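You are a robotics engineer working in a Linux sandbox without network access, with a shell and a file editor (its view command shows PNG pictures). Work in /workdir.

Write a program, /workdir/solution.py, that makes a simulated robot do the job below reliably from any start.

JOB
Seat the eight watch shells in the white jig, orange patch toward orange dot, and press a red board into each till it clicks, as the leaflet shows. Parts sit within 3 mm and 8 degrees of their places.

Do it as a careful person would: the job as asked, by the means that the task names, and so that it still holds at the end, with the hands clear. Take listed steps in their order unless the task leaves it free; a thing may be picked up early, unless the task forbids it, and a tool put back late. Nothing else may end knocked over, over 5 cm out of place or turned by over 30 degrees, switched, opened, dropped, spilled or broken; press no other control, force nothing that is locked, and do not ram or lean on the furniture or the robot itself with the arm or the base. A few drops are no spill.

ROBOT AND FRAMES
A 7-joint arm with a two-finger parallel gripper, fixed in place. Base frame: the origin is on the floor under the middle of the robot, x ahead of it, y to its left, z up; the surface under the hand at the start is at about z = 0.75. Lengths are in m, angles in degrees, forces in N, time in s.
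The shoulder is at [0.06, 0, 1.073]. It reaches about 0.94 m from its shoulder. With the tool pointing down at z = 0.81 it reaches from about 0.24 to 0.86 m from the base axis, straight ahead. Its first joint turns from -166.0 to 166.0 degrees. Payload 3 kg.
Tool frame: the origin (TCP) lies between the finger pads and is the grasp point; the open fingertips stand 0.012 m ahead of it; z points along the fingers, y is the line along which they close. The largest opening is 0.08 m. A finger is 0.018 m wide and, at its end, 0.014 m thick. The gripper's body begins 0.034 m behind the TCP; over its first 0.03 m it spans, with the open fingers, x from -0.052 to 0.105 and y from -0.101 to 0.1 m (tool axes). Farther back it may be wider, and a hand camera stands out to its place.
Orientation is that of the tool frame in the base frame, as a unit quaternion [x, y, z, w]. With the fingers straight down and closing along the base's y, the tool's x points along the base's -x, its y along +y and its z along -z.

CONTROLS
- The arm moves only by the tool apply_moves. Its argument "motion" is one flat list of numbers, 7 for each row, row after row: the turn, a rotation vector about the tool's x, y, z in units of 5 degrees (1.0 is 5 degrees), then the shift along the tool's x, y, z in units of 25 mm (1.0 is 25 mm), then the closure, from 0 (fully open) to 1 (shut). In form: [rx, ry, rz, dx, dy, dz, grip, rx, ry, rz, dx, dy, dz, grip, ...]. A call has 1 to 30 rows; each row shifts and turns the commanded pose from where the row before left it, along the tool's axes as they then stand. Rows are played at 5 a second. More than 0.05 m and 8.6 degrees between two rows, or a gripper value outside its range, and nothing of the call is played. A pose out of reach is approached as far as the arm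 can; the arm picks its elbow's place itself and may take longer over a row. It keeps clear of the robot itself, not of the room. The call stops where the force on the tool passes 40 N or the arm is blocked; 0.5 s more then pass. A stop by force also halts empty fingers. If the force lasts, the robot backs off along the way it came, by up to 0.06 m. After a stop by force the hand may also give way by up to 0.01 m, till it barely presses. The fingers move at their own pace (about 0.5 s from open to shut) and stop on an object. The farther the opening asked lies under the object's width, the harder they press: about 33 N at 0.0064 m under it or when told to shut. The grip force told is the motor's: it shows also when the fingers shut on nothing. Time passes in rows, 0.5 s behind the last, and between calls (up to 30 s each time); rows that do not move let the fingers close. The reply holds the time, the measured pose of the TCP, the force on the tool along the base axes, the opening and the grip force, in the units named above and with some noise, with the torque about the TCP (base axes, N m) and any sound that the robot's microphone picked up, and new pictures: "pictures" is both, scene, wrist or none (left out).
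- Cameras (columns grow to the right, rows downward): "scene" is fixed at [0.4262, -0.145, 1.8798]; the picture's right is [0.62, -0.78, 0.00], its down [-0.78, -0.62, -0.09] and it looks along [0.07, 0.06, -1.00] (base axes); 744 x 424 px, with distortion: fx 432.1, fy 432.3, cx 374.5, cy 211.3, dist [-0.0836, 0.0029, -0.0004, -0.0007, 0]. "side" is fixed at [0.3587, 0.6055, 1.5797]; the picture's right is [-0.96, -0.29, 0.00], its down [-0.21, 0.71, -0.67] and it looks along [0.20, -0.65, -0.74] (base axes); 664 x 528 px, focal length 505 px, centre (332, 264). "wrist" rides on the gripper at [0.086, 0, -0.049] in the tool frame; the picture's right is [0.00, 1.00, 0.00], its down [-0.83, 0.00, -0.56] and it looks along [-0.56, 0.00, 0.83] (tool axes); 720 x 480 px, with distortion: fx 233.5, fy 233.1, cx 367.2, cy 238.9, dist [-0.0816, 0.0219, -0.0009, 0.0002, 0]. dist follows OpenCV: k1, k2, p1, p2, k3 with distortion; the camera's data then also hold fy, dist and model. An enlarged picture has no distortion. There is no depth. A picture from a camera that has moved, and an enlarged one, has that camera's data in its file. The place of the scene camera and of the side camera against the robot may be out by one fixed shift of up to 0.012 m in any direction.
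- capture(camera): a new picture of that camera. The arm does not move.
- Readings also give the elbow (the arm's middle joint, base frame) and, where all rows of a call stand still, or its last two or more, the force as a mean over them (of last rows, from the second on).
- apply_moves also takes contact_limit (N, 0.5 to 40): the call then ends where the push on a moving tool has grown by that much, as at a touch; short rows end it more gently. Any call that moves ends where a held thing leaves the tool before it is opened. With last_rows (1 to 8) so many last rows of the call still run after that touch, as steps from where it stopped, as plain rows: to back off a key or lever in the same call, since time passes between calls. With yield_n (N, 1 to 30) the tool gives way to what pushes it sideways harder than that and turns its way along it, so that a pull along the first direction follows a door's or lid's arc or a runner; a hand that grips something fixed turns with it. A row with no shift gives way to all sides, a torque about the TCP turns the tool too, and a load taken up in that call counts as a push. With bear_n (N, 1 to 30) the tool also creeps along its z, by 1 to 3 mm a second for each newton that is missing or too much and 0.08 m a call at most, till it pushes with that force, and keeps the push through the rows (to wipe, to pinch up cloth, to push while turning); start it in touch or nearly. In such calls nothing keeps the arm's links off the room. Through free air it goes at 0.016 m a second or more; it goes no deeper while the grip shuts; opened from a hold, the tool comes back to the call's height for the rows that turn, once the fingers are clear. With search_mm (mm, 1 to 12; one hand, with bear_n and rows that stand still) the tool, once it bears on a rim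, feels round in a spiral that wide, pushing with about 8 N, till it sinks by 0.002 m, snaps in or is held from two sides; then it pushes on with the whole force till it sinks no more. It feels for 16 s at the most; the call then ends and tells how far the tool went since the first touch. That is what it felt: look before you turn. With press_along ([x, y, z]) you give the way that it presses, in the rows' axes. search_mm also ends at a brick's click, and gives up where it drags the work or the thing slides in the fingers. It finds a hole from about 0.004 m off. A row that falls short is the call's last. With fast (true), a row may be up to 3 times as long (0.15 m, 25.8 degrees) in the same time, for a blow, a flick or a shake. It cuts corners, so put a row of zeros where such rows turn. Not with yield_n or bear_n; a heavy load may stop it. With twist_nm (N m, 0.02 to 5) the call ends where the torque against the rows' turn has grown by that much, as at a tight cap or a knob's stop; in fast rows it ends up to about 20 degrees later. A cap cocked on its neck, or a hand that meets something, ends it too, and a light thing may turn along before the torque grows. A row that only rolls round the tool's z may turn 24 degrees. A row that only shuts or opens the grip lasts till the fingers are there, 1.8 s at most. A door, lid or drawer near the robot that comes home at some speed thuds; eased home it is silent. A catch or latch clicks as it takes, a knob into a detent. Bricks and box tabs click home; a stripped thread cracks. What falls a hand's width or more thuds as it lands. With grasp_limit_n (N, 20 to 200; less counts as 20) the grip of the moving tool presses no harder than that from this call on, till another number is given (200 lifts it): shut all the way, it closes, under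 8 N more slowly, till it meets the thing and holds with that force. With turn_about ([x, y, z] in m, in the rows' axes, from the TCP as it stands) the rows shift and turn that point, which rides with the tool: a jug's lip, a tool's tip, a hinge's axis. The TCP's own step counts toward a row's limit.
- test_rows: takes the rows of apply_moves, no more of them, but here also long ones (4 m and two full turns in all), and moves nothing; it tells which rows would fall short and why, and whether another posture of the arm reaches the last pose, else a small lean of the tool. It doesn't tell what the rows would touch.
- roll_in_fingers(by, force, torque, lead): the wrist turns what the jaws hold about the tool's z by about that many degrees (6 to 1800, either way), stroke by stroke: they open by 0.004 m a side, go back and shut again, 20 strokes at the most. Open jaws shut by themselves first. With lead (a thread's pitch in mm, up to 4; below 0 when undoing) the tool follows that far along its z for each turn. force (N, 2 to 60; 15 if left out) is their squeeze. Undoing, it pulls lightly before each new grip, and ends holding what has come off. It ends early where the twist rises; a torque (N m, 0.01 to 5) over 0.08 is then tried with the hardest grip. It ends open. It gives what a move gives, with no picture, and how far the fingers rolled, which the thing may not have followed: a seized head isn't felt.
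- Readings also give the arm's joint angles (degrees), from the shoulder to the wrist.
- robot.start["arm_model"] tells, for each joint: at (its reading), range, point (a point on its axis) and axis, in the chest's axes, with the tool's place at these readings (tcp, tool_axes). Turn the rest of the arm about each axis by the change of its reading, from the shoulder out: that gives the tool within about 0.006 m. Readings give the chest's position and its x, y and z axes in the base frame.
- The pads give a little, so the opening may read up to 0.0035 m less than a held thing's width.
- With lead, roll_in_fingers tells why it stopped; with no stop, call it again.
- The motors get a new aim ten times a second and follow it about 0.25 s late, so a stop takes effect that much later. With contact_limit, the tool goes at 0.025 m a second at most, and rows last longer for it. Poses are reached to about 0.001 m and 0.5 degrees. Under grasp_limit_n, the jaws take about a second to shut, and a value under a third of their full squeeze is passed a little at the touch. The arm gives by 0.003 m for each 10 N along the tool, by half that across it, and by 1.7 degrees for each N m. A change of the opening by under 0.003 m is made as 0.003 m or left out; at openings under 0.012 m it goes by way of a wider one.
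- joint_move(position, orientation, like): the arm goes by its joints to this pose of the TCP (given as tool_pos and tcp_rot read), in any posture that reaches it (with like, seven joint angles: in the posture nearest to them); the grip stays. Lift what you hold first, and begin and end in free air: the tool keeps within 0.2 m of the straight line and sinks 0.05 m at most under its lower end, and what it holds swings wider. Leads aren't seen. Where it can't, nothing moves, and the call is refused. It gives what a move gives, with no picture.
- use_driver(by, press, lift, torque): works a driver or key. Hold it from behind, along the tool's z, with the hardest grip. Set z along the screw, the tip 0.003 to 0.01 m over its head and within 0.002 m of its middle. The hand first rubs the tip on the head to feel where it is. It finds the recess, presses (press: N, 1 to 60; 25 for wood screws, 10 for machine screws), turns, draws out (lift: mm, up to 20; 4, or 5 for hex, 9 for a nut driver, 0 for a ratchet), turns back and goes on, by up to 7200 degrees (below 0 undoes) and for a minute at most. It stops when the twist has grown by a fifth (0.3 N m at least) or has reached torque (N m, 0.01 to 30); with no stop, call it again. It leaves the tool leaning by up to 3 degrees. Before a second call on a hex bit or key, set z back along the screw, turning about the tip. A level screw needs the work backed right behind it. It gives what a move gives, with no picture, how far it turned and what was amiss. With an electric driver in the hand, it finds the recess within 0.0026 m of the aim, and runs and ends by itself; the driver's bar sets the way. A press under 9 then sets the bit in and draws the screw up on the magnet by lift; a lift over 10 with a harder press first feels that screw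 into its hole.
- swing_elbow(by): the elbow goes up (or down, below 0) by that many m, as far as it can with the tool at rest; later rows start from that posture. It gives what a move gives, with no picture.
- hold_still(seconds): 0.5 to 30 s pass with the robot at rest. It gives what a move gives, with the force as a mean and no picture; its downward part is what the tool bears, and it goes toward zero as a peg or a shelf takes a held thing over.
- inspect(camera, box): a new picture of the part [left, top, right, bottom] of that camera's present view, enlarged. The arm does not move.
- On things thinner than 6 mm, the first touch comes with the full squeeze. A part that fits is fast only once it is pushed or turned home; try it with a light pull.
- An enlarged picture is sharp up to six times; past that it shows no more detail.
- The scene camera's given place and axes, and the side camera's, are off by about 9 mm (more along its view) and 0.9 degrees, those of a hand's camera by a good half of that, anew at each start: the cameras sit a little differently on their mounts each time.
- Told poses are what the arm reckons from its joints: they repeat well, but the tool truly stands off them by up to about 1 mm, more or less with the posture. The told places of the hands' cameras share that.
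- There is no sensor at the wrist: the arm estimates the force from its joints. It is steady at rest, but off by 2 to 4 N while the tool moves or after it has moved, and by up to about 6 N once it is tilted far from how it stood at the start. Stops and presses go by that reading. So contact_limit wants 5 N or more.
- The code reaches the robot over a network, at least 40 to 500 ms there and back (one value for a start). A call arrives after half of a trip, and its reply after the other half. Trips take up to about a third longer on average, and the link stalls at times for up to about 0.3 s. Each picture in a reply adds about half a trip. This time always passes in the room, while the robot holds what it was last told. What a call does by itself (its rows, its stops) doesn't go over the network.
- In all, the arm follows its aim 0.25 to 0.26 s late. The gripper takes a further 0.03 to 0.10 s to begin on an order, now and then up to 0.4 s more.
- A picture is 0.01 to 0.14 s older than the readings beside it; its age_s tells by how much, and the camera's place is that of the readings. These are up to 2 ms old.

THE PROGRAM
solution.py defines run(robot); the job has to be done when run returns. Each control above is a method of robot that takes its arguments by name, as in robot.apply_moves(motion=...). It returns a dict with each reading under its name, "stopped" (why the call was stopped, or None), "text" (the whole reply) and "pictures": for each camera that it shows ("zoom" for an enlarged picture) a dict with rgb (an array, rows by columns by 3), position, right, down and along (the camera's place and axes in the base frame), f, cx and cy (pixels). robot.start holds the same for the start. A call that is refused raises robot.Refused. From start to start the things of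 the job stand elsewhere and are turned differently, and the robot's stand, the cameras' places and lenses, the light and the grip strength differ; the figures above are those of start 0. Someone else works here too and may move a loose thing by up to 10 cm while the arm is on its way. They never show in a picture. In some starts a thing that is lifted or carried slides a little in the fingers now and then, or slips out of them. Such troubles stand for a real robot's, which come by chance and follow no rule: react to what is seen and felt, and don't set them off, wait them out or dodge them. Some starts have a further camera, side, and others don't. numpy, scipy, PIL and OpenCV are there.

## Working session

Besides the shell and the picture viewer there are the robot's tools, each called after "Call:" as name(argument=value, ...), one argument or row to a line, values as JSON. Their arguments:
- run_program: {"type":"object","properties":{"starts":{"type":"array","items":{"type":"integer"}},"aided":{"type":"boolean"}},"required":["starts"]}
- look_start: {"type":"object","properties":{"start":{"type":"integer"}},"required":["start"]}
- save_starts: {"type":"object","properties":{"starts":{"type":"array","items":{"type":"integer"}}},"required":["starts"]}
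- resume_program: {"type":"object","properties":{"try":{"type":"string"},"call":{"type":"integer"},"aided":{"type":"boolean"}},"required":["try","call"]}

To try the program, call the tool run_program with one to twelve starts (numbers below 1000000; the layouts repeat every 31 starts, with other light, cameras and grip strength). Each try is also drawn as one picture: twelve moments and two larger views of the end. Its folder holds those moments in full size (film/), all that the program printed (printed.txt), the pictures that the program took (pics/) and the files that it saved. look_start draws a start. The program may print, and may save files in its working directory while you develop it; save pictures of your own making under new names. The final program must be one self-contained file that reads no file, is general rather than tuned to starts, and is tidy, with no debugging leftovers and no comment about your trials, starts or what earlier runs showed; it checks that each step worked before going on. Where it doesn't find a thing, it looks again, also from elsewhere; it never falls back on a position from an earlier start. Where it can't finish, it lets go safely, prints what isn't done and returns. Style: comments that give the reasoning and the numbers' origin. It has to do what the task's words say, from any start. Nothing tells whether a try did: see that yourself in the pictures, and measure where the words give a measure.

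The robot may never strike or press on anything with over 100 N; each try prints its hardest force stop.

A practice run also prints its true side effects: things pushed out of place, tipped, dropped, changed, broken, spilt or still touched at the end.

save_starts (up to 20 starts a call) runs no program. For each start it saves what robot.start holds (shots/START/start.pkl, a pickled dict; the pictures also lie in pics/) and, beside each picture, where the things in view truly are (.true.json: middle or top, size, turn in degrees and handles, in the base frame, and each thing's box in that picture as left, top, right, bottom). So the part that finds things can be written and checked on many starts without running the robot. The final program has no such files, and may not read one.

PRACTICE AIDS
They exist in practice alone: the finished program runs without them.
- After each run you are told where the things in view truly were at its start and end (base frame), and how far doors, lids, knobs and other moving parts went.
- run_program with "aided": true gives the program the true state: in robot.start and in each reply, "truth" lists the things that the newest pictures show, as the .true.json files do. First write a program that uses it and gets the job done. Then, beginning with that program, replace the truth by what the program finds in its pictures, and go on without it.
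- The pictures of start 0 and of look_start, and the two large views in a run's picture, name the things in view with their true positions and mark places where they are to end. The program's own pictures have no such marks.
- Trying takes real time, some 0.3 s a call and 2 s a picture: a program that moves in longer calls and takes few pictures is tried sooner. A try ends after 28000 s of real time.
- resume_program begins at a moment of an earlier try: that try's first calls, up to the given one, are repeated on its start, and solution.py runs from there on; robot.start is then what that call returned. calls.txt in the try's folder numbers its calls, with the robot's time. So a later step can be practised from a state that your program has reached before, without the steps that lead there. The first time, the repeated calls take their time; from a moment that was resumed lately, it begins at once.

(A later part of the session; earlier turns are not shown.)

Call:
run_program(
  starts=[28,29,30,311,312,313,315,316,317,318,319,320],
)

```text
start 28: the program ran to its end; ended at 1158 s after 707 calls; force stops 0; side effects: none; picture: runs/039_start28/film.png
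truly, at the start (base frame, m): bare watch shell middle [0.466, -0.407, 0.759], turned -176.0 degrees; bare watch shell middle [0.392, -0.402, 0.759], turned 177.0 degrees; bare watch shell middle [0.462, -0.463, 0.759], turned -14.0 degrees; bare watch shell middle [0.389, -0.458, 0.759], turned 174.0 degrees; bare watch shell middle [0.459, -0.519, 0.759], turned 166.0 degrees; bare watch shell middle [0.385, -0.514, 0.759], turned 0.0 degrees; bare watch shell middle [0.456, -0.575, 0.759], turned 175.0 degrees; bare watch shell middle [0.382, -0.57, 0.759], turned -174.0 degrees; red watch board middle [-0.284, -0.722, 0.761], turned 135.0 degrees; red watch board middle [-0.009, -0.411, 0.761], turned -28.0 degrees; red watch board middle [0.124, -0.656, 0.761], turned -131.0 degrees; red watch board middle [-0.243, -0.585, 0.773], turned 18.0 degrees; red watch board middle [0.088, -0.467, 0.769], turned 82.0 degrees; red watch board middle [-0.38, -0.526, 0.761], turned -85.0 degrees; red watch board middle [-0.258, -0.404, 0.762], turned -174.0 degrees; red watch board middle [0.024, -0.708, 0.761], turned 113.0 degrees
truly, at the end (base frame, m): bare watch shell middle [0.067, -0.594, 0.771], turned 180.0 degrees; bare watch shell middle [-0.002, -0.525, 0.771], turned -180.0 degrees; bare watch shell middle [0.138, -0.594, 0.771], turned 180.0 degrees; bare watch shell middle [0.138, -0.525, 0.771], turned 180.0 degrees; bare watch shell middle [0.208, -0.595, 0.771], turned 180.0 degrees; bare watch shell middle [-0.002, -0.595, 0.771], turned 180.0 degrees; bare watch shell middle [0.209, -0.526, 0.771], turned -180.0 degrees; bare watch shell middle [0.068, -0.525, 0.771], turned -179.0 degrees; red watch board middle [0.201, -0.518, 0.781], turned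 180.0 degrees; red watch board middle [-0.01, -0.587, 0.781], turned -179.0 degrees; red watch board middle [0.131, -0.518, 0.781], turned 180.0 degrees; red watch board middle [0.061, -0.518, 0.781], turned 180.0 degrees; red watch board middle [-0.009, -0.518, 0.781], turned 180.0 degrees; red watch board middle [0.2, -0.587, 0.781], turned 180.0 degrees; red watch board middle [0.131, -0.587, 0.781], turned -180.0 degrees; red watch board middle [0.06, -0.587, 0.781], turned -180.0 degrees
Trouble: stopped in row 4: the held thing left the tool; the commanded pose is now the measured one.
Trouble: stopped in row 19: the held thing left the tool; the commanded pose is now the measured one.
Trouble: no loose board is to be seen.
All eight shells are seated, and each board has clicked home.

start 29: the program ran to its end; ended at 1087 s after 583 calls; force stops 0; side effects: none; picture: runs/039_start29/film.png
truly, at the start (base frame, m): bare watch shell middle [0.605, 0.459, 0.759], turned -85.0 degrees; bare watch shell middle [0.602, 0.385, 0.759], turned -92.0 degrees; bare watch shell middle [0.661, 0.457, 0.759], turned 77.0 degrees; bare watch shell middle [0.658, 0.383, 0.759], turned -95.0 degrees; bare watch shell middle [0.717, 0.454, 0.759], turned -103.0 degrees; bare watch shell middle [0.714, 0.38, 0.759], turned 91.0 degrees; bare watch shell middle [0.773, 0.452, 0.759], turned -94.0 degrees; bare watch shell middle [0.77, 0.378, 0.759], turned -83.0 degrees; red watch board middle [0.479, -0.417, 0.761], turned 112.0 degrees; red watch board middle [0.754, -0.115, 0.761], turned -147.0 degrees; red watch board middle [0.639, -0.128, 0.761], turned 68.0 degrees; red watch board middle [0.825, -0.25, 0.761], turned 159.0 degrees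; red watch board middle [0.709, -0.016, 0.761], turned 83.0 degrees; red watch board middle [0.615, -0.392, 0.765], turned 11.0 degrees; red watch board middle [0.455, -0.228, 0.761], turned 138.0 degrees; red watch board middle [0.825, -0.357, 0.761], turned 147.0 degrees
truly, at the end (base frame, m): bare watch shell middle [0.646, 0.088, 0.771], turned -90.0 degrees; bare watch shell middle [0.575, 0.158, 0.771], turned -90.0 degrees; bare watch shell middle [0.645, 0.159, 0.771], turned -90.0 degrees; bare watch shell middle [0.645, -0.051, 0.771], turned -90.0 degrees; bare watch shell middle [0.575, 0.089, 0.771], turned -90.0 degrees; bare watch shell middle [0.646, 0.018, 0.771], turned -90.0 degrees; bare watch shell middle [0.575, -0.052, 0.771], turned -90.0 degrees; bare watch shell middle [0.575, 0.019, 0.771], turned -90.0 degrees; red watch board middle [0.568, 0.081, 0.781], turned -90.0 degrees; red watch board middle [0.638, 0.01, 0.781], turned -90.0 degrees; red watch board middle [0.567, -0.059, 0.781], turned -90.0 degrees; red watch board middle [0.638, 0.151, 0.781], turned -90.0 degrees; red watch board middle [0.637, -0.059, 0.781], turned -90.0 degrees; red watch board middle [0.638, 0.081, 0.781], turned -90.0 degrees; red watch board middle [0.567, 0.011, 0.781], turned -91.0 degrees; red watch board middle [0.568, 0.151, 0.781], turned -90.0 degrees
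All eight shells are seated, and each board has clicked home.

start 30: the program ran to its end; ended at 1983 s after 1034 calls; force stops 0; side effects: none; picture: runs/039_start30/film.png
truly, at the start (base frame, m): bare watch shell middle [0.456, 0.691, 0.759], turned -89.0 degrees; bare watch shell middle [0.447, 0.617, 0.759], turned -96.0 degrees; bare watch shell middle [0.512, 0.684, 0.759], turned 72.0 degrees; bare watch shell middle [0.503, 0.611, 0.759], turned -99.0 degrees; bare watch shell middle [0.567, 0.678, 0.759], turned -108.0 degrees; bare watch shell middle [0.558, 0.604, 0.759], turned 87.0 degrees; bare watch shell middle [0.623, 0.671, 0.759], turned -98.0 degrees; bare watch shell middle [0.614, 0.598, 0.759], turned -87.0 degrees; red watch board middle [0.771, 0.279, 0.761], turned 83.0 degrees; red watch board middle [0.461, 0.17, 0.761], turned -11.0 degrees; red watch board middle [0.441, 0.093, 0.761], turned -67.0 degrees; red watch board middle [0.694, -0.065, 0.769], turned 56.0 degrees; red watch board middle [0.667, 0.193, 0.771], turned -158.0 degrees; red watch board middle [0.528, -0.043, 0.77], turned -146.0 degrees; red watch board middle [0.556, 0.175, 0.761], turned 131.0 degrees; red watch board middle [0.825, -0.059, 0.761], turned -151.0 degrees
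truly, at the end (base frame, m): bare watch shell middle [0.645, 0.249, 0.771], turned -90.0 degrees; bare watch shell middle [0.645, 0.388, 0.771], turned -90.0 degrees; bare watch shell middle [0.575, 0.389, 0.771], turned -90.0 degrees; bare watch shell middle [0.645, 0.458, 0.771], turned -90.0 degrees; bare watch shell middle [0.576, 0.319, 0.771], turned -90.0 degrees; bare watch shell middle [0.645, 0.318, 0.771], turned -90.0 degrees; bare watch shell middle [0.575, 0.248, 0.771], turned -90.0 degrees; bare watch shell middle [0.576, 0.459, 0.771], turned -90.0 degrees; red watch board middle [0.568, 0.451, 0.781], turned -90.0 degrees; red watch board middle [0.637, 0.451, 0.781], turned -90.0 degrees; red watch board middle [0.637, 0.311, 0.781], turned -91.0 degrees; red watch board middle [0.567, 0.381, 0.781], turned -90.0 degrees; red watch board middle [0.638, 0.381, 0.781], turned -90.0 degrees; red watch board middle [0.568, 0.311, 0.781], turned -90.0 degrees; red watch board middle [0.478, 0.325, 0.761], turned 0.0 degrees; red watch board middle [0.637, 0.241, 0.781], turned -90.0 degrees
Trouble: the way leads out of reach.
While freeing the hand: the way leads out of reach.
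Trouble: the shell can't be held as it has to go in.
Trouble: the way leads out of reach.
While freeing the hand: the way leads out of reach.
Trouble: the way leads out of reach.
While freeing the hand: the way leads out of reach.
Trouble: the shell can't be held as it has to go in.
Trouble: the way leads out of reach.
While freeing the hand: the way leads out of reach.
Trouble: the way leads out of reach.
While freeing the hand: the way leads out of reach.
Trouble: the shell can't be held as it has to go in.
Trouble: the way leads out of reach.
While freeing the hand: the way leads out of reach.
Trouble: the way leads out of reach.
While freeing the hand: the way leads out of reach.
Trouble: stopped in row 12: the held thing left the tool; the commanded pose is now the measured one.
Trouble: the way leads out of reach.
While freeing the hand: the way leads out of reach.
Trouble: the way leads out of reach.
While freeing the hand: the way leads out of reach.
Trouble: the board can't be held as it has to go in.
Trouble: the way leads out of reach.
While freeing the hand: the way leads out of reach.
Trouble: the way leads out of reach.
While freeing the hand: the way leads out of reach.
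Trouble: the board can't be held as it has to go in.
Trouble: the way leads out of reach.
While freeing the hand: the way leads out of reach.
Trouble: the way leads out of reach.
While freeing the hand: the way leads out of reach.
Not done: board in nest 8

start 311: the program ran to its end; ended at 975 s after 595 calls; force stops 0; side effects: none; picture: runs/039_start311/film.png
truly, at the start (base frame, m): bare watch shell middle [0.542, 0.483, 0.759], turned -106.0 degrees; bare watch shell middle [0.512, 0.415, 0.759], turned -113.0 degrees; bare watch shell middle [0.593, 0.46, 0.759], turned 56.0 degrees; bare watch shell middle [0.563, 0.392, 0.759], turned -116.0 degrees; bare watch shell middle [0.644, 0.438, 0.759], turned -125.0 degrees; bare watch shell middle [0.614, 0.37, 0.759], turned 70.0 degrees; bare watch shell middle [0.695, 0.415, 0.759], turned -115.0 degrees; bare watch shell middle [0.666, 0.347, 0.759], turned -104.0 degrees; red watch board middle [0.472, -0.222, 0.761], turned 15.0 degrees; red watch board middle [0.84, -0.28, 0.761], turned 73.0 degrees; red watch board middle [0.484, -0.009, 0.761], turned -16.0 degrees; red watch board middle [0.636, -0.15, 0.762], turned 78.0 degrees; red watch board middle [0.75, -0.065, 0.761], turned 47.0 degrees; red watch board middle [0.506, -0.103, 0.766], turned -162.0 degrees; red watch board middle [0.743, -0.387, 0.762], turned -15.0 degrees; red watch board middle [0.529, -0.344, 0.77], turned -132.0 degrees
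truly, at the end (base frame, m): bare watch shell middle [0.645, 0.018, 0.771], turned -90.0 degrees; bare watch shell middle [0.575, -0.052, 0.771], turned -90.0 degrees; bare watch shell middle [0.645, 0.088, 0.771], turned -90.0 degrees; bare watch shell middle [0.645, -0.052, 0.771], turned -90.0 degrees; bare watch shell middle [0.645, 0.158, 0.771], turned -90.0 degrees; bare watch shell middle [0.576, 0.088, 0.771], turned -90.0 degrees; bare watch shell middle [0.575, 0.018, 0.771], turned -90.0 degrees; bare watch shell middle [0.575, 0.158, 0.771], turned -90.0 degrees; red watch board middle [0.638, 0.151, 0.781], turned -90.0 degrees; red watch board middle [0.568, -0.06, 0.781], turned -90.0 degrees; red watch board middle [0.568, 0.151, 0.781], turned -91.0 degrees; red watch board middle [0.637, 0.011, 0.781], turned -90.0 degrees; red watch board middle [0.637, 0.08, 0.781], turned -90.0 degrees; red watch board middle [0.568, 0.081, 0.781], turned -90.0 degrees; red watch board middle [0.567, 0.01, 0.781], turned -90.0 degrees; red watch board middle [0.638, -0.06, 0.781], turned -90.0 degrees
Trouble: stopped in row 4: the held thing left the tool; the commanded pose is now the measured one.
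All eight shells are seated, and each board has clicked home.

start 312: the program ran to its end; ended at 1073 s after 709 calls; force stops 0; side effects: none; picture: runs/039_start312/film.png
truly, at the start (base frame, m): bare watch shell middle [0.492, 0.37, 0.759], turned -68.0 degrees; bare watch shell middle [0.511, 0.299, 0.759], turned -75.0 degrees; bare watch shell middle [0.546, 0.384, 0.759], turned 94.0 degrees; bare watch shell middle [0.566, 0.313, 0.759], turned -77.0 degrees; bare watch shell middle [0.601, 0.399, 0.759], turned -86.0 degrees; bare watch shell middle [0.62, 0.328, 0.759], turned 109.0 degrees; bare watch shell middle [0.655, 0.413, 0.759], turned -77.0 degrees; bare watch shell middle [0.674, 0.342, 0.759], turned -65.0 degrees; red watch board middle [0.807, -0.421, 0.761], turned 76.0 degrees; red watch board middle [0.529, -0.073, 0.761], turned -155.0 degrees; red watch board middle [0.643, -0.136, 0.762], turned -37.0 degrees; red watch board middle [0.728, -0.165, 0.763], turned -32.0 degrees; red watch board middle [0.558, 0.033, 0.767], turned 30.0 degrees; red watch board middle [0.52, -0.235, 0.761], turned 53.0 degrees; red watch board middle [0.697, -0.328, 0.765], turned -21.0 degrees; red watch board middle [0.676, -0.008, 0.773], turned 157.0 degrees
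truly, at the end (base frame, m): bare watch shell middle [0.625, 0.158, 0.771], turned -90.0 degrees; bare watch shell middle [0.626, 0.018, 0.771], turned -90.0 degrees; bare watch shell middle [0.695, 0.088, 0.771], turned -90.0 degrees; bare watch shell middle [0.625, 0.088, 0.771], turned -90.0 degrees; bare watch shell middle [0.696, 0.159, 0.771], turned -90.0 degrees; bare watch shell middle [0.695, -0.052, 0.771], turned -90.0 degrees; bare watch shell middle [0.625, -0.052, 0.771], turned -90.0 degrees; bare watch shell middle [0.696, 0.018, 0.771], turned -90.0 degrees; red watch board middle [0.618, 0.081, 0.781], turned -90.0 degrees; red watch board middle [0.688, 0.01, 0.781], turned -90.0 degrees; red watch board middle [0.688, 0.151, 0.781], turned -90.0 degrees; red watch board middle [0.617, -0.059, 0.781], turned -90.0 degrees; red watch board middle [0.618, 0.15, 0.781], turned -90.0 degrees; red watch board middle [0.687, -0.059, 0.781], turned -90.0 degrees; red watch board middle [0.618, 0.01, 0.781], turned -90.0 degrees; red watch board middle [0.688, 0.081, 0.781], turned -90.0 degrees
Trouble: stopped in row 3: the held thing left the tool; the commanded pose is now the measured one.
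All eight shells are seated, and each board has clicked home.

start 313: the program ran to its end; ended at 1520 s after 884 calls; force stops 0; side effects: none; picture: runs/039_start313/film.png
truly, at the start (base frame, m): bare watch shell middle [0.206, 0.678, 0.759], turned -28.0 degrees; bare watch shell middle [0.266, 0.635, 0.759], turned -35.0 degrees; bare watch shell middle [0.239, 0.724, 0.759], turned 133.0 degrees; bare watch shell middle [0.299, 0.68, 0.759], turned -38.0 degrees; bare watch shell middle [0.271, 0.769, 0.759], turned -47.0 degrees; bare watch shell middle [0.331, 0.726, 0.759], turned 148.0 degrees; bare watch shell middle [0.304, 0.814, 0.759], turned -37.0 degrees; bare watch shell middle [0.364, 0.771, 0.759], turned -26.0 degrees; red watch board middle [0.604, 0.549, 0.761], turned 104.0 degrees; red watch board middle [0.714, 0.053, 0.762], turned -97.0 degrees; red watch board middle [0.91, 0.215, 0.773], turned -101.0 degrees; red watch board middle [0.626, 0.473, 0.774], turned 145.0 degrees; red watch board middle [0.593, 0.276, 0.761], turned -166.0 degrees; red watch board middle [0.665, 0.115, 0.762], turned 127.0 degrees; red watch board middle [0.629, 0.361, 0.773], turned -179.0 degrees; red watch board middle [0.794, 0.298, 0.765], turned 13.0 degrees
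truly, at the end (base frame, m): bare watch shell middle [0.585, 0.469, 0.771], turned -45.0 degrees; bare watch shell middle [0.437, 0.519, 0.771], turned -45.0 degrees; bare watch shell middle [0.535, 0.519, 0.771], turned -45.0 degrees; bare watch shell middle [0.635, 0.419, 0.771], turned -45.0 degrees; bare watch shell middle [0.486, 0.469, 0.771], turned -45.0 degrees; bare watch shell middle [0.486, 0.569, 0.771], turned -45.0 degrees; bare watch shell middle [0.585, 0.37, 0.771], turned -45.0 degrees; bare watch shell middle [0.535, 0.42, 0.771], turned -45.0 degrees; red watch board middle [0.635, 0.408, 0.781], turned -45.0 degrees; red watch board middle [0.584, 0.459, 0.781], turned -46.0 degrees; red watch board middle [0.535, 0.409, 0.781], turned -45.0 degrees; red watch board middle [0.486, 0.558, 0.781], turned -45.0 degrees; red watch board middle [0.437, 0.508, 0.781], turned -45.0 degrees; red watch board middle [0.486, 0.459, 0.781], turned -45.0 degrees; red watch board middle [0.535, 0.508, 0.781], turned -45.0 degrees; red watch board middle [0.585, 0.359, 0.781], turned -45.0 degrees
Trouble: stopped in row 29: the held thing left the tool; the commanded pose is now the measured one.
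Trouble: the shell doesn't go in as it is held.
While freeing the hand: stopped in row 4: the held thing left the tool; the commanded pose is now the measured one.
All eight shells are seated, and each board has clicked home.

start 315: the program ran to its end; ended at 1228 s after 718 calls; force stops 0; side effects: none; picture: runs/039_start315/film.png
truly, at the start (base frame, m): bare watch shell middle [0.643, 0.394, 0.759], turned -84.0 degrees; bare watch shell middle [0.641, 0.32, 0.759], turned -91.0 degrees; bare watch shell middle [0.699, 0.393, 0.759], turned 78.0 degrees; bare watch shell middle [0.697, 0.319, 0.759], turned -94.0 degrees; bare watch shell middle [0.755, 0.391, 0.759], turned -103.0 degrees; bare watch shell middle [0.753, 0.317, 0.759], turned 92.0 degrees; bare watch shell middle [0.811, 0.389, 0.759], turned -93.0 degrees; bare watch shell middle [0.809, 0.315, 0.759], turned -82.0 degrees; red watch board middle [0.611, -0.168, 0.767], turned -105.0 degrees; red watch board middle [0.528, -0.423, 0.762], turned -136.0 degrees; red watch board middle [0.502, 0.004, 0.761], turned 112.0 degrees; red watch board middle [0.66, -0.466, 0.763], turned -87.0 degrees; red watch board middle [0.674, -0.324, 0.767], turned 130.0 degrees; red watch board middle [0.702, -0.103, 0.765], turned 57.0 degrees; red watch board middle [0.84, -0.438, 0.761], turned 158.0 degrees; red watch board middle [0.746, -0.235, 0.762], turned 108.0 degrees
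truly, at the end (base frame, m): bare watch shell middle [0.646, 0.039, 0.771], turned -90.0 degrees; bare watch shell middle [0.575, 0.108, 0.771], turned -90.0 degrees; bare watch shell middle [0.646, 0.109, 0.771], turned -90.0 degrees; bare watch shell middle [0.646, -0.102, 0.771], turned -90.0 degrees; bare watch shell middle [0.576, 0.038, 0.771], turned -90.0 degrees; bare watch shell middle [0.645, -0.032, 0.771], turned -89.0 degrees; bare watch shell middle [0.575, -0.103, 0.771], turned -90.0 degrees; bare watch shell middle [0.575, -0.032, 0.771], turned -90.0 degrees; red watch board middle [0.638, -0.04, 0.781], turned -90.0 degrees; red watch board middle [0.638, 0.101, 0.781], turned -91.0 degrees; red watch board middle [0.567, 0.101, 0.781], turned -90.0 degrees; red watch board middle [0.567, -0.04, 0.781], turned -90.0 degrees; red watch board middle [0.638, 0.031, 0.781], turned -90.0 degrees; red watch board middle [0.638, -0.109, 0.781], turned -90.0 degrees; red watch board middle [0.568, -0.11, 0.781], turned -90.0 degrees; red watch board middle [0.568, 0.031, 0.781], turned -90.0 degrees
Trouble: the board is no longer where it was.
All eight shells are seated, and each board has clicked home.

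start 316: the program ran to its end; ended at 1027 s after 609 calls; force stops 0; side effects: none; picture: runs/039_start316/film.png
truly, at the start (base frame, m): bare watch shell middle [0.469, 0.48, 0.759], turned -98.0 degrees; bare watch shell middle [0.449, 0.409, 0.759], turned -105.0 degrees; bare watch shell middle [0.523, 0.465, 0.759], turned 64.0 degrees; bare watch shell middle [0.503, 0.393, 0.759], turned -108.0 degrees; bare watch shell middle [0.577, 0.45, 0.759], turned -117.0 degrees; bare watch shell middle [0.557, 0.378, 0.759], turned 78.0 degrees; bare watch shell middle [0.631, 0.434, 0.759], turned -107.0 degrees; bare watch shell middle [0.611, 0.363, 0.759], turned -96.0 degrees; red watch board middle [0.476, -0.093, 0.761], turned 173.0 degrees; red watch board middle [0.58, -0.42, 0.761], turned 79.0 degrees; red watch board middle [0.678, -0.274, 0.768], turned -129.0 degrees; red watch board middle [0.686, -0.373, 0.762], turned 143.0 degrees; red watch board middle [0.721, -0.024, 0.761], turned -158.0 degrees; red watch board middle [0.557, -0.133, 0.762], turned 63.0 degrees; red watch board middle [0.772, -0.419, 0.761], turned -90.0 degrees; red watch board middle [0.632, -0.094, 0.772], turned -120.0 degrees
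truly, at the end (base frame, m): bare watch shell middle [0.645, 0.018, 0.771], turned -90.0 degrees; bare watch shell middle [0.576, -0.052, 0.771], turned -90.0 degrees; bare watch shell middle [0.645, 0.088, 0.771], turned -90.0 degrees; bare watch shell middle [0.575, 0.088, 0.771], turned -90.0 degrees; bare watch shell middle [0.645, 0.158, 0.771], turned -90.0 degrees; bare watch shell middle [0.575, 0.158, 0.771], turned -90.0 degrees; bare watch shell middle [0.575, 0.019, 0.771], turned -90.0 degrees; bare watch shell middle [0.645, -0.052, 0.771], turned -90.0 degrees; red watch board middle [0.638, -0.059, 0.781], turned -90.0 degrees; red watch board middle [0.567, 0.15, 0.781], turned -90.0 degrees; red watch board middle [0.637, 0.08, 0.781], turned -90.0 degrees; red watch board middle [0.638, 0.011, 0.781], turned -91.0 degrees; red watch board middle [0.567, 0.081, 0.781], turned -90.0 degrees; red watch board middle [0.568, -0.059, 0.781], turned -90.0 degrees; red watch board middle [0.567, 0.011, 0.781], turned -90.0 degrees; red watch board middle [0.638, 0.15, 0.781], turned -89.0 degrees
All eight shells are seated, and each board has clicked home.

start 317: the program ran to its end; ended at 1526 s after 985 calls; force stops 0; side effects: none; picture: runs/039_start317/film.png
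truly, at the start (base frame, m): bare watch shell middle [0.484, 0.579, 0.759], turned -97.0 degrees; bare watch shell middle [0.465, 0.507, 0.759], turned -104.0 degrees; bare watch shell middle [0.538, 0.564, 0.759], turned 65.0 degrees; bare watch shell middle [0.519, 0.493, 0.759], turned -107.0 degrees; bare watch shell middle [0.592, 0.55, 0.759], turned -116.0 degrees; bare watch shell middle [0.574, 0.479, 0.759], turned 79.0 degrees; bare watch shell middle [0.647, 0.536, 0.759], turned -106.0 degrees; bare watch shell middle [0.628, 0.464, 0.759], turned -95.0 degrees; red watch board middle [0.492, -0.028, 0.761], turned -43.0 degrees; red watch board middle [0.822, -0.214, 0.761], turned 91.0 degrees; red watch board middle [0.827, -0.125, 0.761], turned -100.0 degrees; red watch board middle [0.759, 0.07, 0.761], turned 68.0 degrees; red watch board middle [0.514, -0.221, 0.768], turned -39.0 degrees; red watch board middle [0.742, -0.079, 0.762], turned -109.0 degrees; red watch board middle [0.718, 0.176, 0.761], turned 61.0 degrees; red watch board middle [0.635, -0.119, 0.765], turned -173.0 degrees
truly, at the end (base frame, m): bare watch shell middle [0.645, 0.118, 0.771], turned -91.0 degrees; bare watch shell middle [0.574, 0.048, 0.771], turned -90.0 degrees; bare watch shell middle [0.646, 0.188, 0.771], turned -90.0 degrees; bare watch shell middle [0.575, 0.118, 0.771], turned -90.0 degrees; bare watch shell middle [0.646, 0.259, 0.771], turned -90.0 degrees; bare watch shell middle [0.575, 0.188, 0.771], turned -90.0 degrees; bare watch shell middle [0.647, 0.536, 0.759], turned -106.0 degrees; bare watch shell middle [0.645, 0.048, 0.771], turned -90.0 degrees; red watch board middle [0.638, 0.18, 0.781], turned -90.0 degrees; red watch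 board middle [0.567, 0.041, 0.781], turned -90.0 degrees; red watch board middle [0.827, -0.125, 0.761], turned -100.0 degrees; red watch board middle [0.567, 0.111, 0.781], turned -91.0 degrees; red watch board middle [0.638, 0.251, 0.781], turned -90.0 degrees; red watch board middle [0.638, 0.111, 0.781], turned -90.0 degrees; red watch board middle [0.568, 0.181, 0.781], turned -91.0 degrees; red watch board middle [0.637, 0.04, 0.781], turned -90.0 degrees
Trouble: the camera can't be calibrated on the dots.
Trouble: the camera can't be calibrated on the dots.
Trouble: the shell can't be held as it has to go in.
Trouble: the shell can't be held as it has to go in.
Trouble: the shell is no longer where it was.
Trouble: the shell can't be held as it has to go in.
Trouble: the shell can't be held as it has to go in.
Trouble: the shell can't be held as it has to go in.
Not done: shell in nest 5, board in nest 5

start 318: the program ran to its end; ended at 1212 s after 717 calls; force stops 0; side effects: none; picture: runs/039_start318/film.png
truly, at the start (base frame, m): bare watch shell middle [0.55, 0.358, 0.759], turned -81.0 degrees; bare watch shell middle [0.553, 0.284, 0.759], turned -88.0 degrees; bare watch shell middle [0.606, 0.36, 0.759], turned 81.0 degrees; bare watch shell middle [0.609, 0.286, 0.759], turned -90.0 degrees; bare watch shell middle [0.662, 0.362, 0.759], turned -99.0 degrees; bare watch shell middle [0.665, 0.288, 0.759], turned 96.0 degrees; bare watch shell middle [0.718, 0.364, 0.759], turned -89.0 degrees; bare watch shell middle [0.721, 0.29, 0.759], turned -78.0 degrees; red watch board middle [0.693, -0.094, 0.772], turned 7.0 degrees; red watch board middle [0.727, -0.163, 0.761], turned -106.0 degrees; red watch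 board middle [0.636, -0.02, 0.774], turned -4.0 degrees; red watch board middle [0.639, -0.25, 0.773], turned 154.0 degrees; red watch board middle [0.698, -0.406, 0.762], turned 105.0 degrees; red watch board middle [0.893, -0.271, 0.761], turned 153.0 degrees; red watch board middle [0.543, -0.135, 0.761], turned 38.0 degrees; red watch board middle [0.781, -0.035, 0.761], turned -91.0 degrees
truly, at the end (base frame, m): bare watch shell middle [0.626, 0.159, 0.771], turned -90.0 degrees; bare watch shell middle [0.696, -0.051, 0.771], turned -90.0 degrees; bare watch shell middle [0.625, 0.088, 0.771], turned -90.0 degrees; bare watch shell middle [0.695, 0.017, 0.771], turned -90.0 degrees; bare watch shell middle [0.626, 0.019, 0.771], turned -90.0 degrees; bare watch shell middle [0.696, 0.159, 0.771], turned -90.0 degrees; bare watch shell middle [0.626, -0.051, 0.771], turned -90.0 degrees; bare watch shell middle [0.696, 0.089, 0.771], turned -90.0 degrees; red watch board middle [0.688, 0.081, 0.781], turned -90.0 degrees; red watch board middle [0.688, 0.151, 0.781], turned -90.0 degrees; red watch board middle [0.688, -0.059, 0.781], turned -90.0 degrees; red watch board middle [0.617, 0.08, 0.781], turned -90.0 degrees; red watch board middle [0.618, 0.011, 0.781], turned -91.0 degrees; red watch board middle [0.618, -0.059, 0.781], turned -90.0 degrees; red watch board middle [0.618, 0.151, 0.781], turned -90.0 degrees; red watch board middle [0.688, 0.01, 0.781], turned -90.0 degrees
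Trouble: the shell is no longer where it was.
All eight shells are seated, and each board has clicked home.

start 319: the program ran to its end; ended at 950 s after 585 calls; force stops 0; side effects: none; picture: runs/039_start319/film.png
truly, at the start (base frame, m): bare watch shell middle [0.471, 0.497, 0.759], turned -55.0 degrees; bare watch shell middle [0.505, 0.431, 0.759], turned -62.0 degrees; bare watch shell middle [0.52, 0.522, 0.759], turned 107.0 degrees; bare watch shell middle [0.554, 0.457, 0.759], turned -65.0 degrees; bare watch shell middle [0.57, 0.548, 0.759], turned -73.0 degrees; bare watch shell middle [0.604, 0.482, 0.759], turned 121.0 degrees; bare watch shell middle [0.62, 0.574, 0.759], turned -64.0 degrees; bare watch shell middle [0.654, 0.508, 0.759], turned -53.0 degrees; red watch board middle [0.733, 0.013, 0.761], turned -128.0 degrees; red watch board middle [0.824, -0.178, 0.769], turned -63.0 degrees; red watch board middle [0.632, -0.132, 0.771], turned -25.0 degrees; red watch board middle [0.644, -0.292, 0.763], turned -94.0 degrees; red watch board middle [0.724, 0.2, 0.761], turned 130.0 degrees; red watch board middle [0.457, -0.033, 0.761], turned 46.0 degrees; red watch board middle [0.46, -0.246, 0.761], turned -89.0 degrees; red watch board middle [0.467, -0.141, 0.761], turned 165.0 degrees
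truly, at the end (base frame, m): bare watch shell middle [0.645, 0.049, 0.771], turned -90.0 degrees; bare watch shell middle [0.575, 0.188, 0.771], turned -90.0 degrees; bare watch shell middle [0.645, 0.189, 0.771], turned -90.0 degrees; bare watch shell middle [0.576, 0.258, 0.771], turned -90.0 degrees; bare watch shell middle [0.645, 0.258, 0.771], turned -90.0 degrees; bare watch shell middle [0.645, 0.118, 0.771], turned -91.0 degrees; bare watch shell middle [0.575, 0.048, 0.771], turned -90.0 degrees; bare watch shell middle [0.576, 0.118, 0.771], turned -90.0 degrees; red watch board middle [0.637, 0.181, 0.781], turned -90.0 degrees; red watch board middle [0.567, 0.041, 0.781], turned -90.0 degrees; red watch board middle [0.568, 0.11, 0.781], turned -90.0 degrees; red watch board middle [0.638, 0.111, 0.781], turned -90.0 degrees; red watch board middle [0.567, 0.18, 0.781], turned -90.0 degrees; red watch board middle [0.637, 0.041, 0.781], turned -90.0 degrees; red watch board middle [0.637, 0.251, 0.781], turned -90.0 degrees; red watch board middle [0.568, 0.251, 0.781], turned -90.0 degrees
All eight shells are seated, and each board has clicked home.

start 320: the program ran to its end; ended at 1110 s after 628 calls; force stops 0; side effects: none; picture: runs/039_start320/film.png
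truly, at the start (base frame, m): bare watch shell middle [0.533, 0.548, 0.759], turned -95.0 degrees; bare watch shell middle [0.516, 0.476, 0.759], turned -102.0 degrees; bare watch shell middle [0.587, 0.536, 0.759], turned 67.0 degrees; bare watch shell middle [0.571, 0.464, 0.759], turned -105.0 degrees; bare watch shell middle [0.642, 0.524, 0.759], turned -114.0 degrees; bare watch shell middle [0.626, 0.451, 0.759], turned 81.0 degrees; bare watch shell middle [0.697, 0.511, 0.759], turned -104.0 degrees; bare watch shell middle [0.68, 0.439, 0.759], turned -93.0 degrees; red watch board middle [0.732, -0.219, 0.769], turned -21.0 degrees; red watch board middle [0.441, -0.172, 0.761], turned -19.0 degrees; red watch board middle [0.717, 0.127, 0.761], turned -166.0 degrees; red watch board middle [0.675, -0.3, 0.767], turned -82.0 degrees; red watch board middle [0.706, 0.195, 0.765], turned 6.0 degrees; red watch board middle [0.837, -0.211, 0.764], turned -79.0 degrees; red watch board middle [0.64, 0.0, 0.773], turned 27.0 degrees; red watch board middle [0.465, -0.092, 0.761], turned 67.0 degrees
truly, at the end (base frame, m): bare watch shell middle [0.646, 0.188, 0.771], turned -90.0 degrees; bare watch shell middle [0.574, 0.188, 0.771], turned -90.0 degrees; bare watch shell middle [0.645, 0.259, 0.771], turned -90.0 degrees; bare watch shell middle [0.575, 0.258, 0.771], turned -91.0 degrees; bare watch shell middle [0.576, 0.117, 0.771], turned -90.0 degrees; bare watch shell middle [0.645, 0.047, 0.771], turned -90.0 degrees; bare watch shell middle [0.575, 0.047, 0.771], turned -90.0 degrees; bare watch shell middle [0.646, 0.119, 0.771], turned -90.0 degrees; red watch board middle [0.567, 0.18, 0.781], turned -90.0 degrees; red watch board middle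 [0.638, 0.181, 0.781], turned -91.0 degrees; red watch board middle [0.568, 0.11, 0.781], turned -90.0 degrees; red watch board middle [0.568, 0.251, 0.781], turned -90.0 degrees; red watch board middle [0.638, 0.111, 0.781], turned -90.0 degrees; red watch board middle [0.567, 0.04, 0.781], turned -90.0 degrees; red watch board middle [0.638, 0.251, 0.781], turned -90.0 degrees; red watch board middle [0.638, 0.04, 0.781], turned -89.0 degrees
All eight shells are seated, and each board has clicked home.
```

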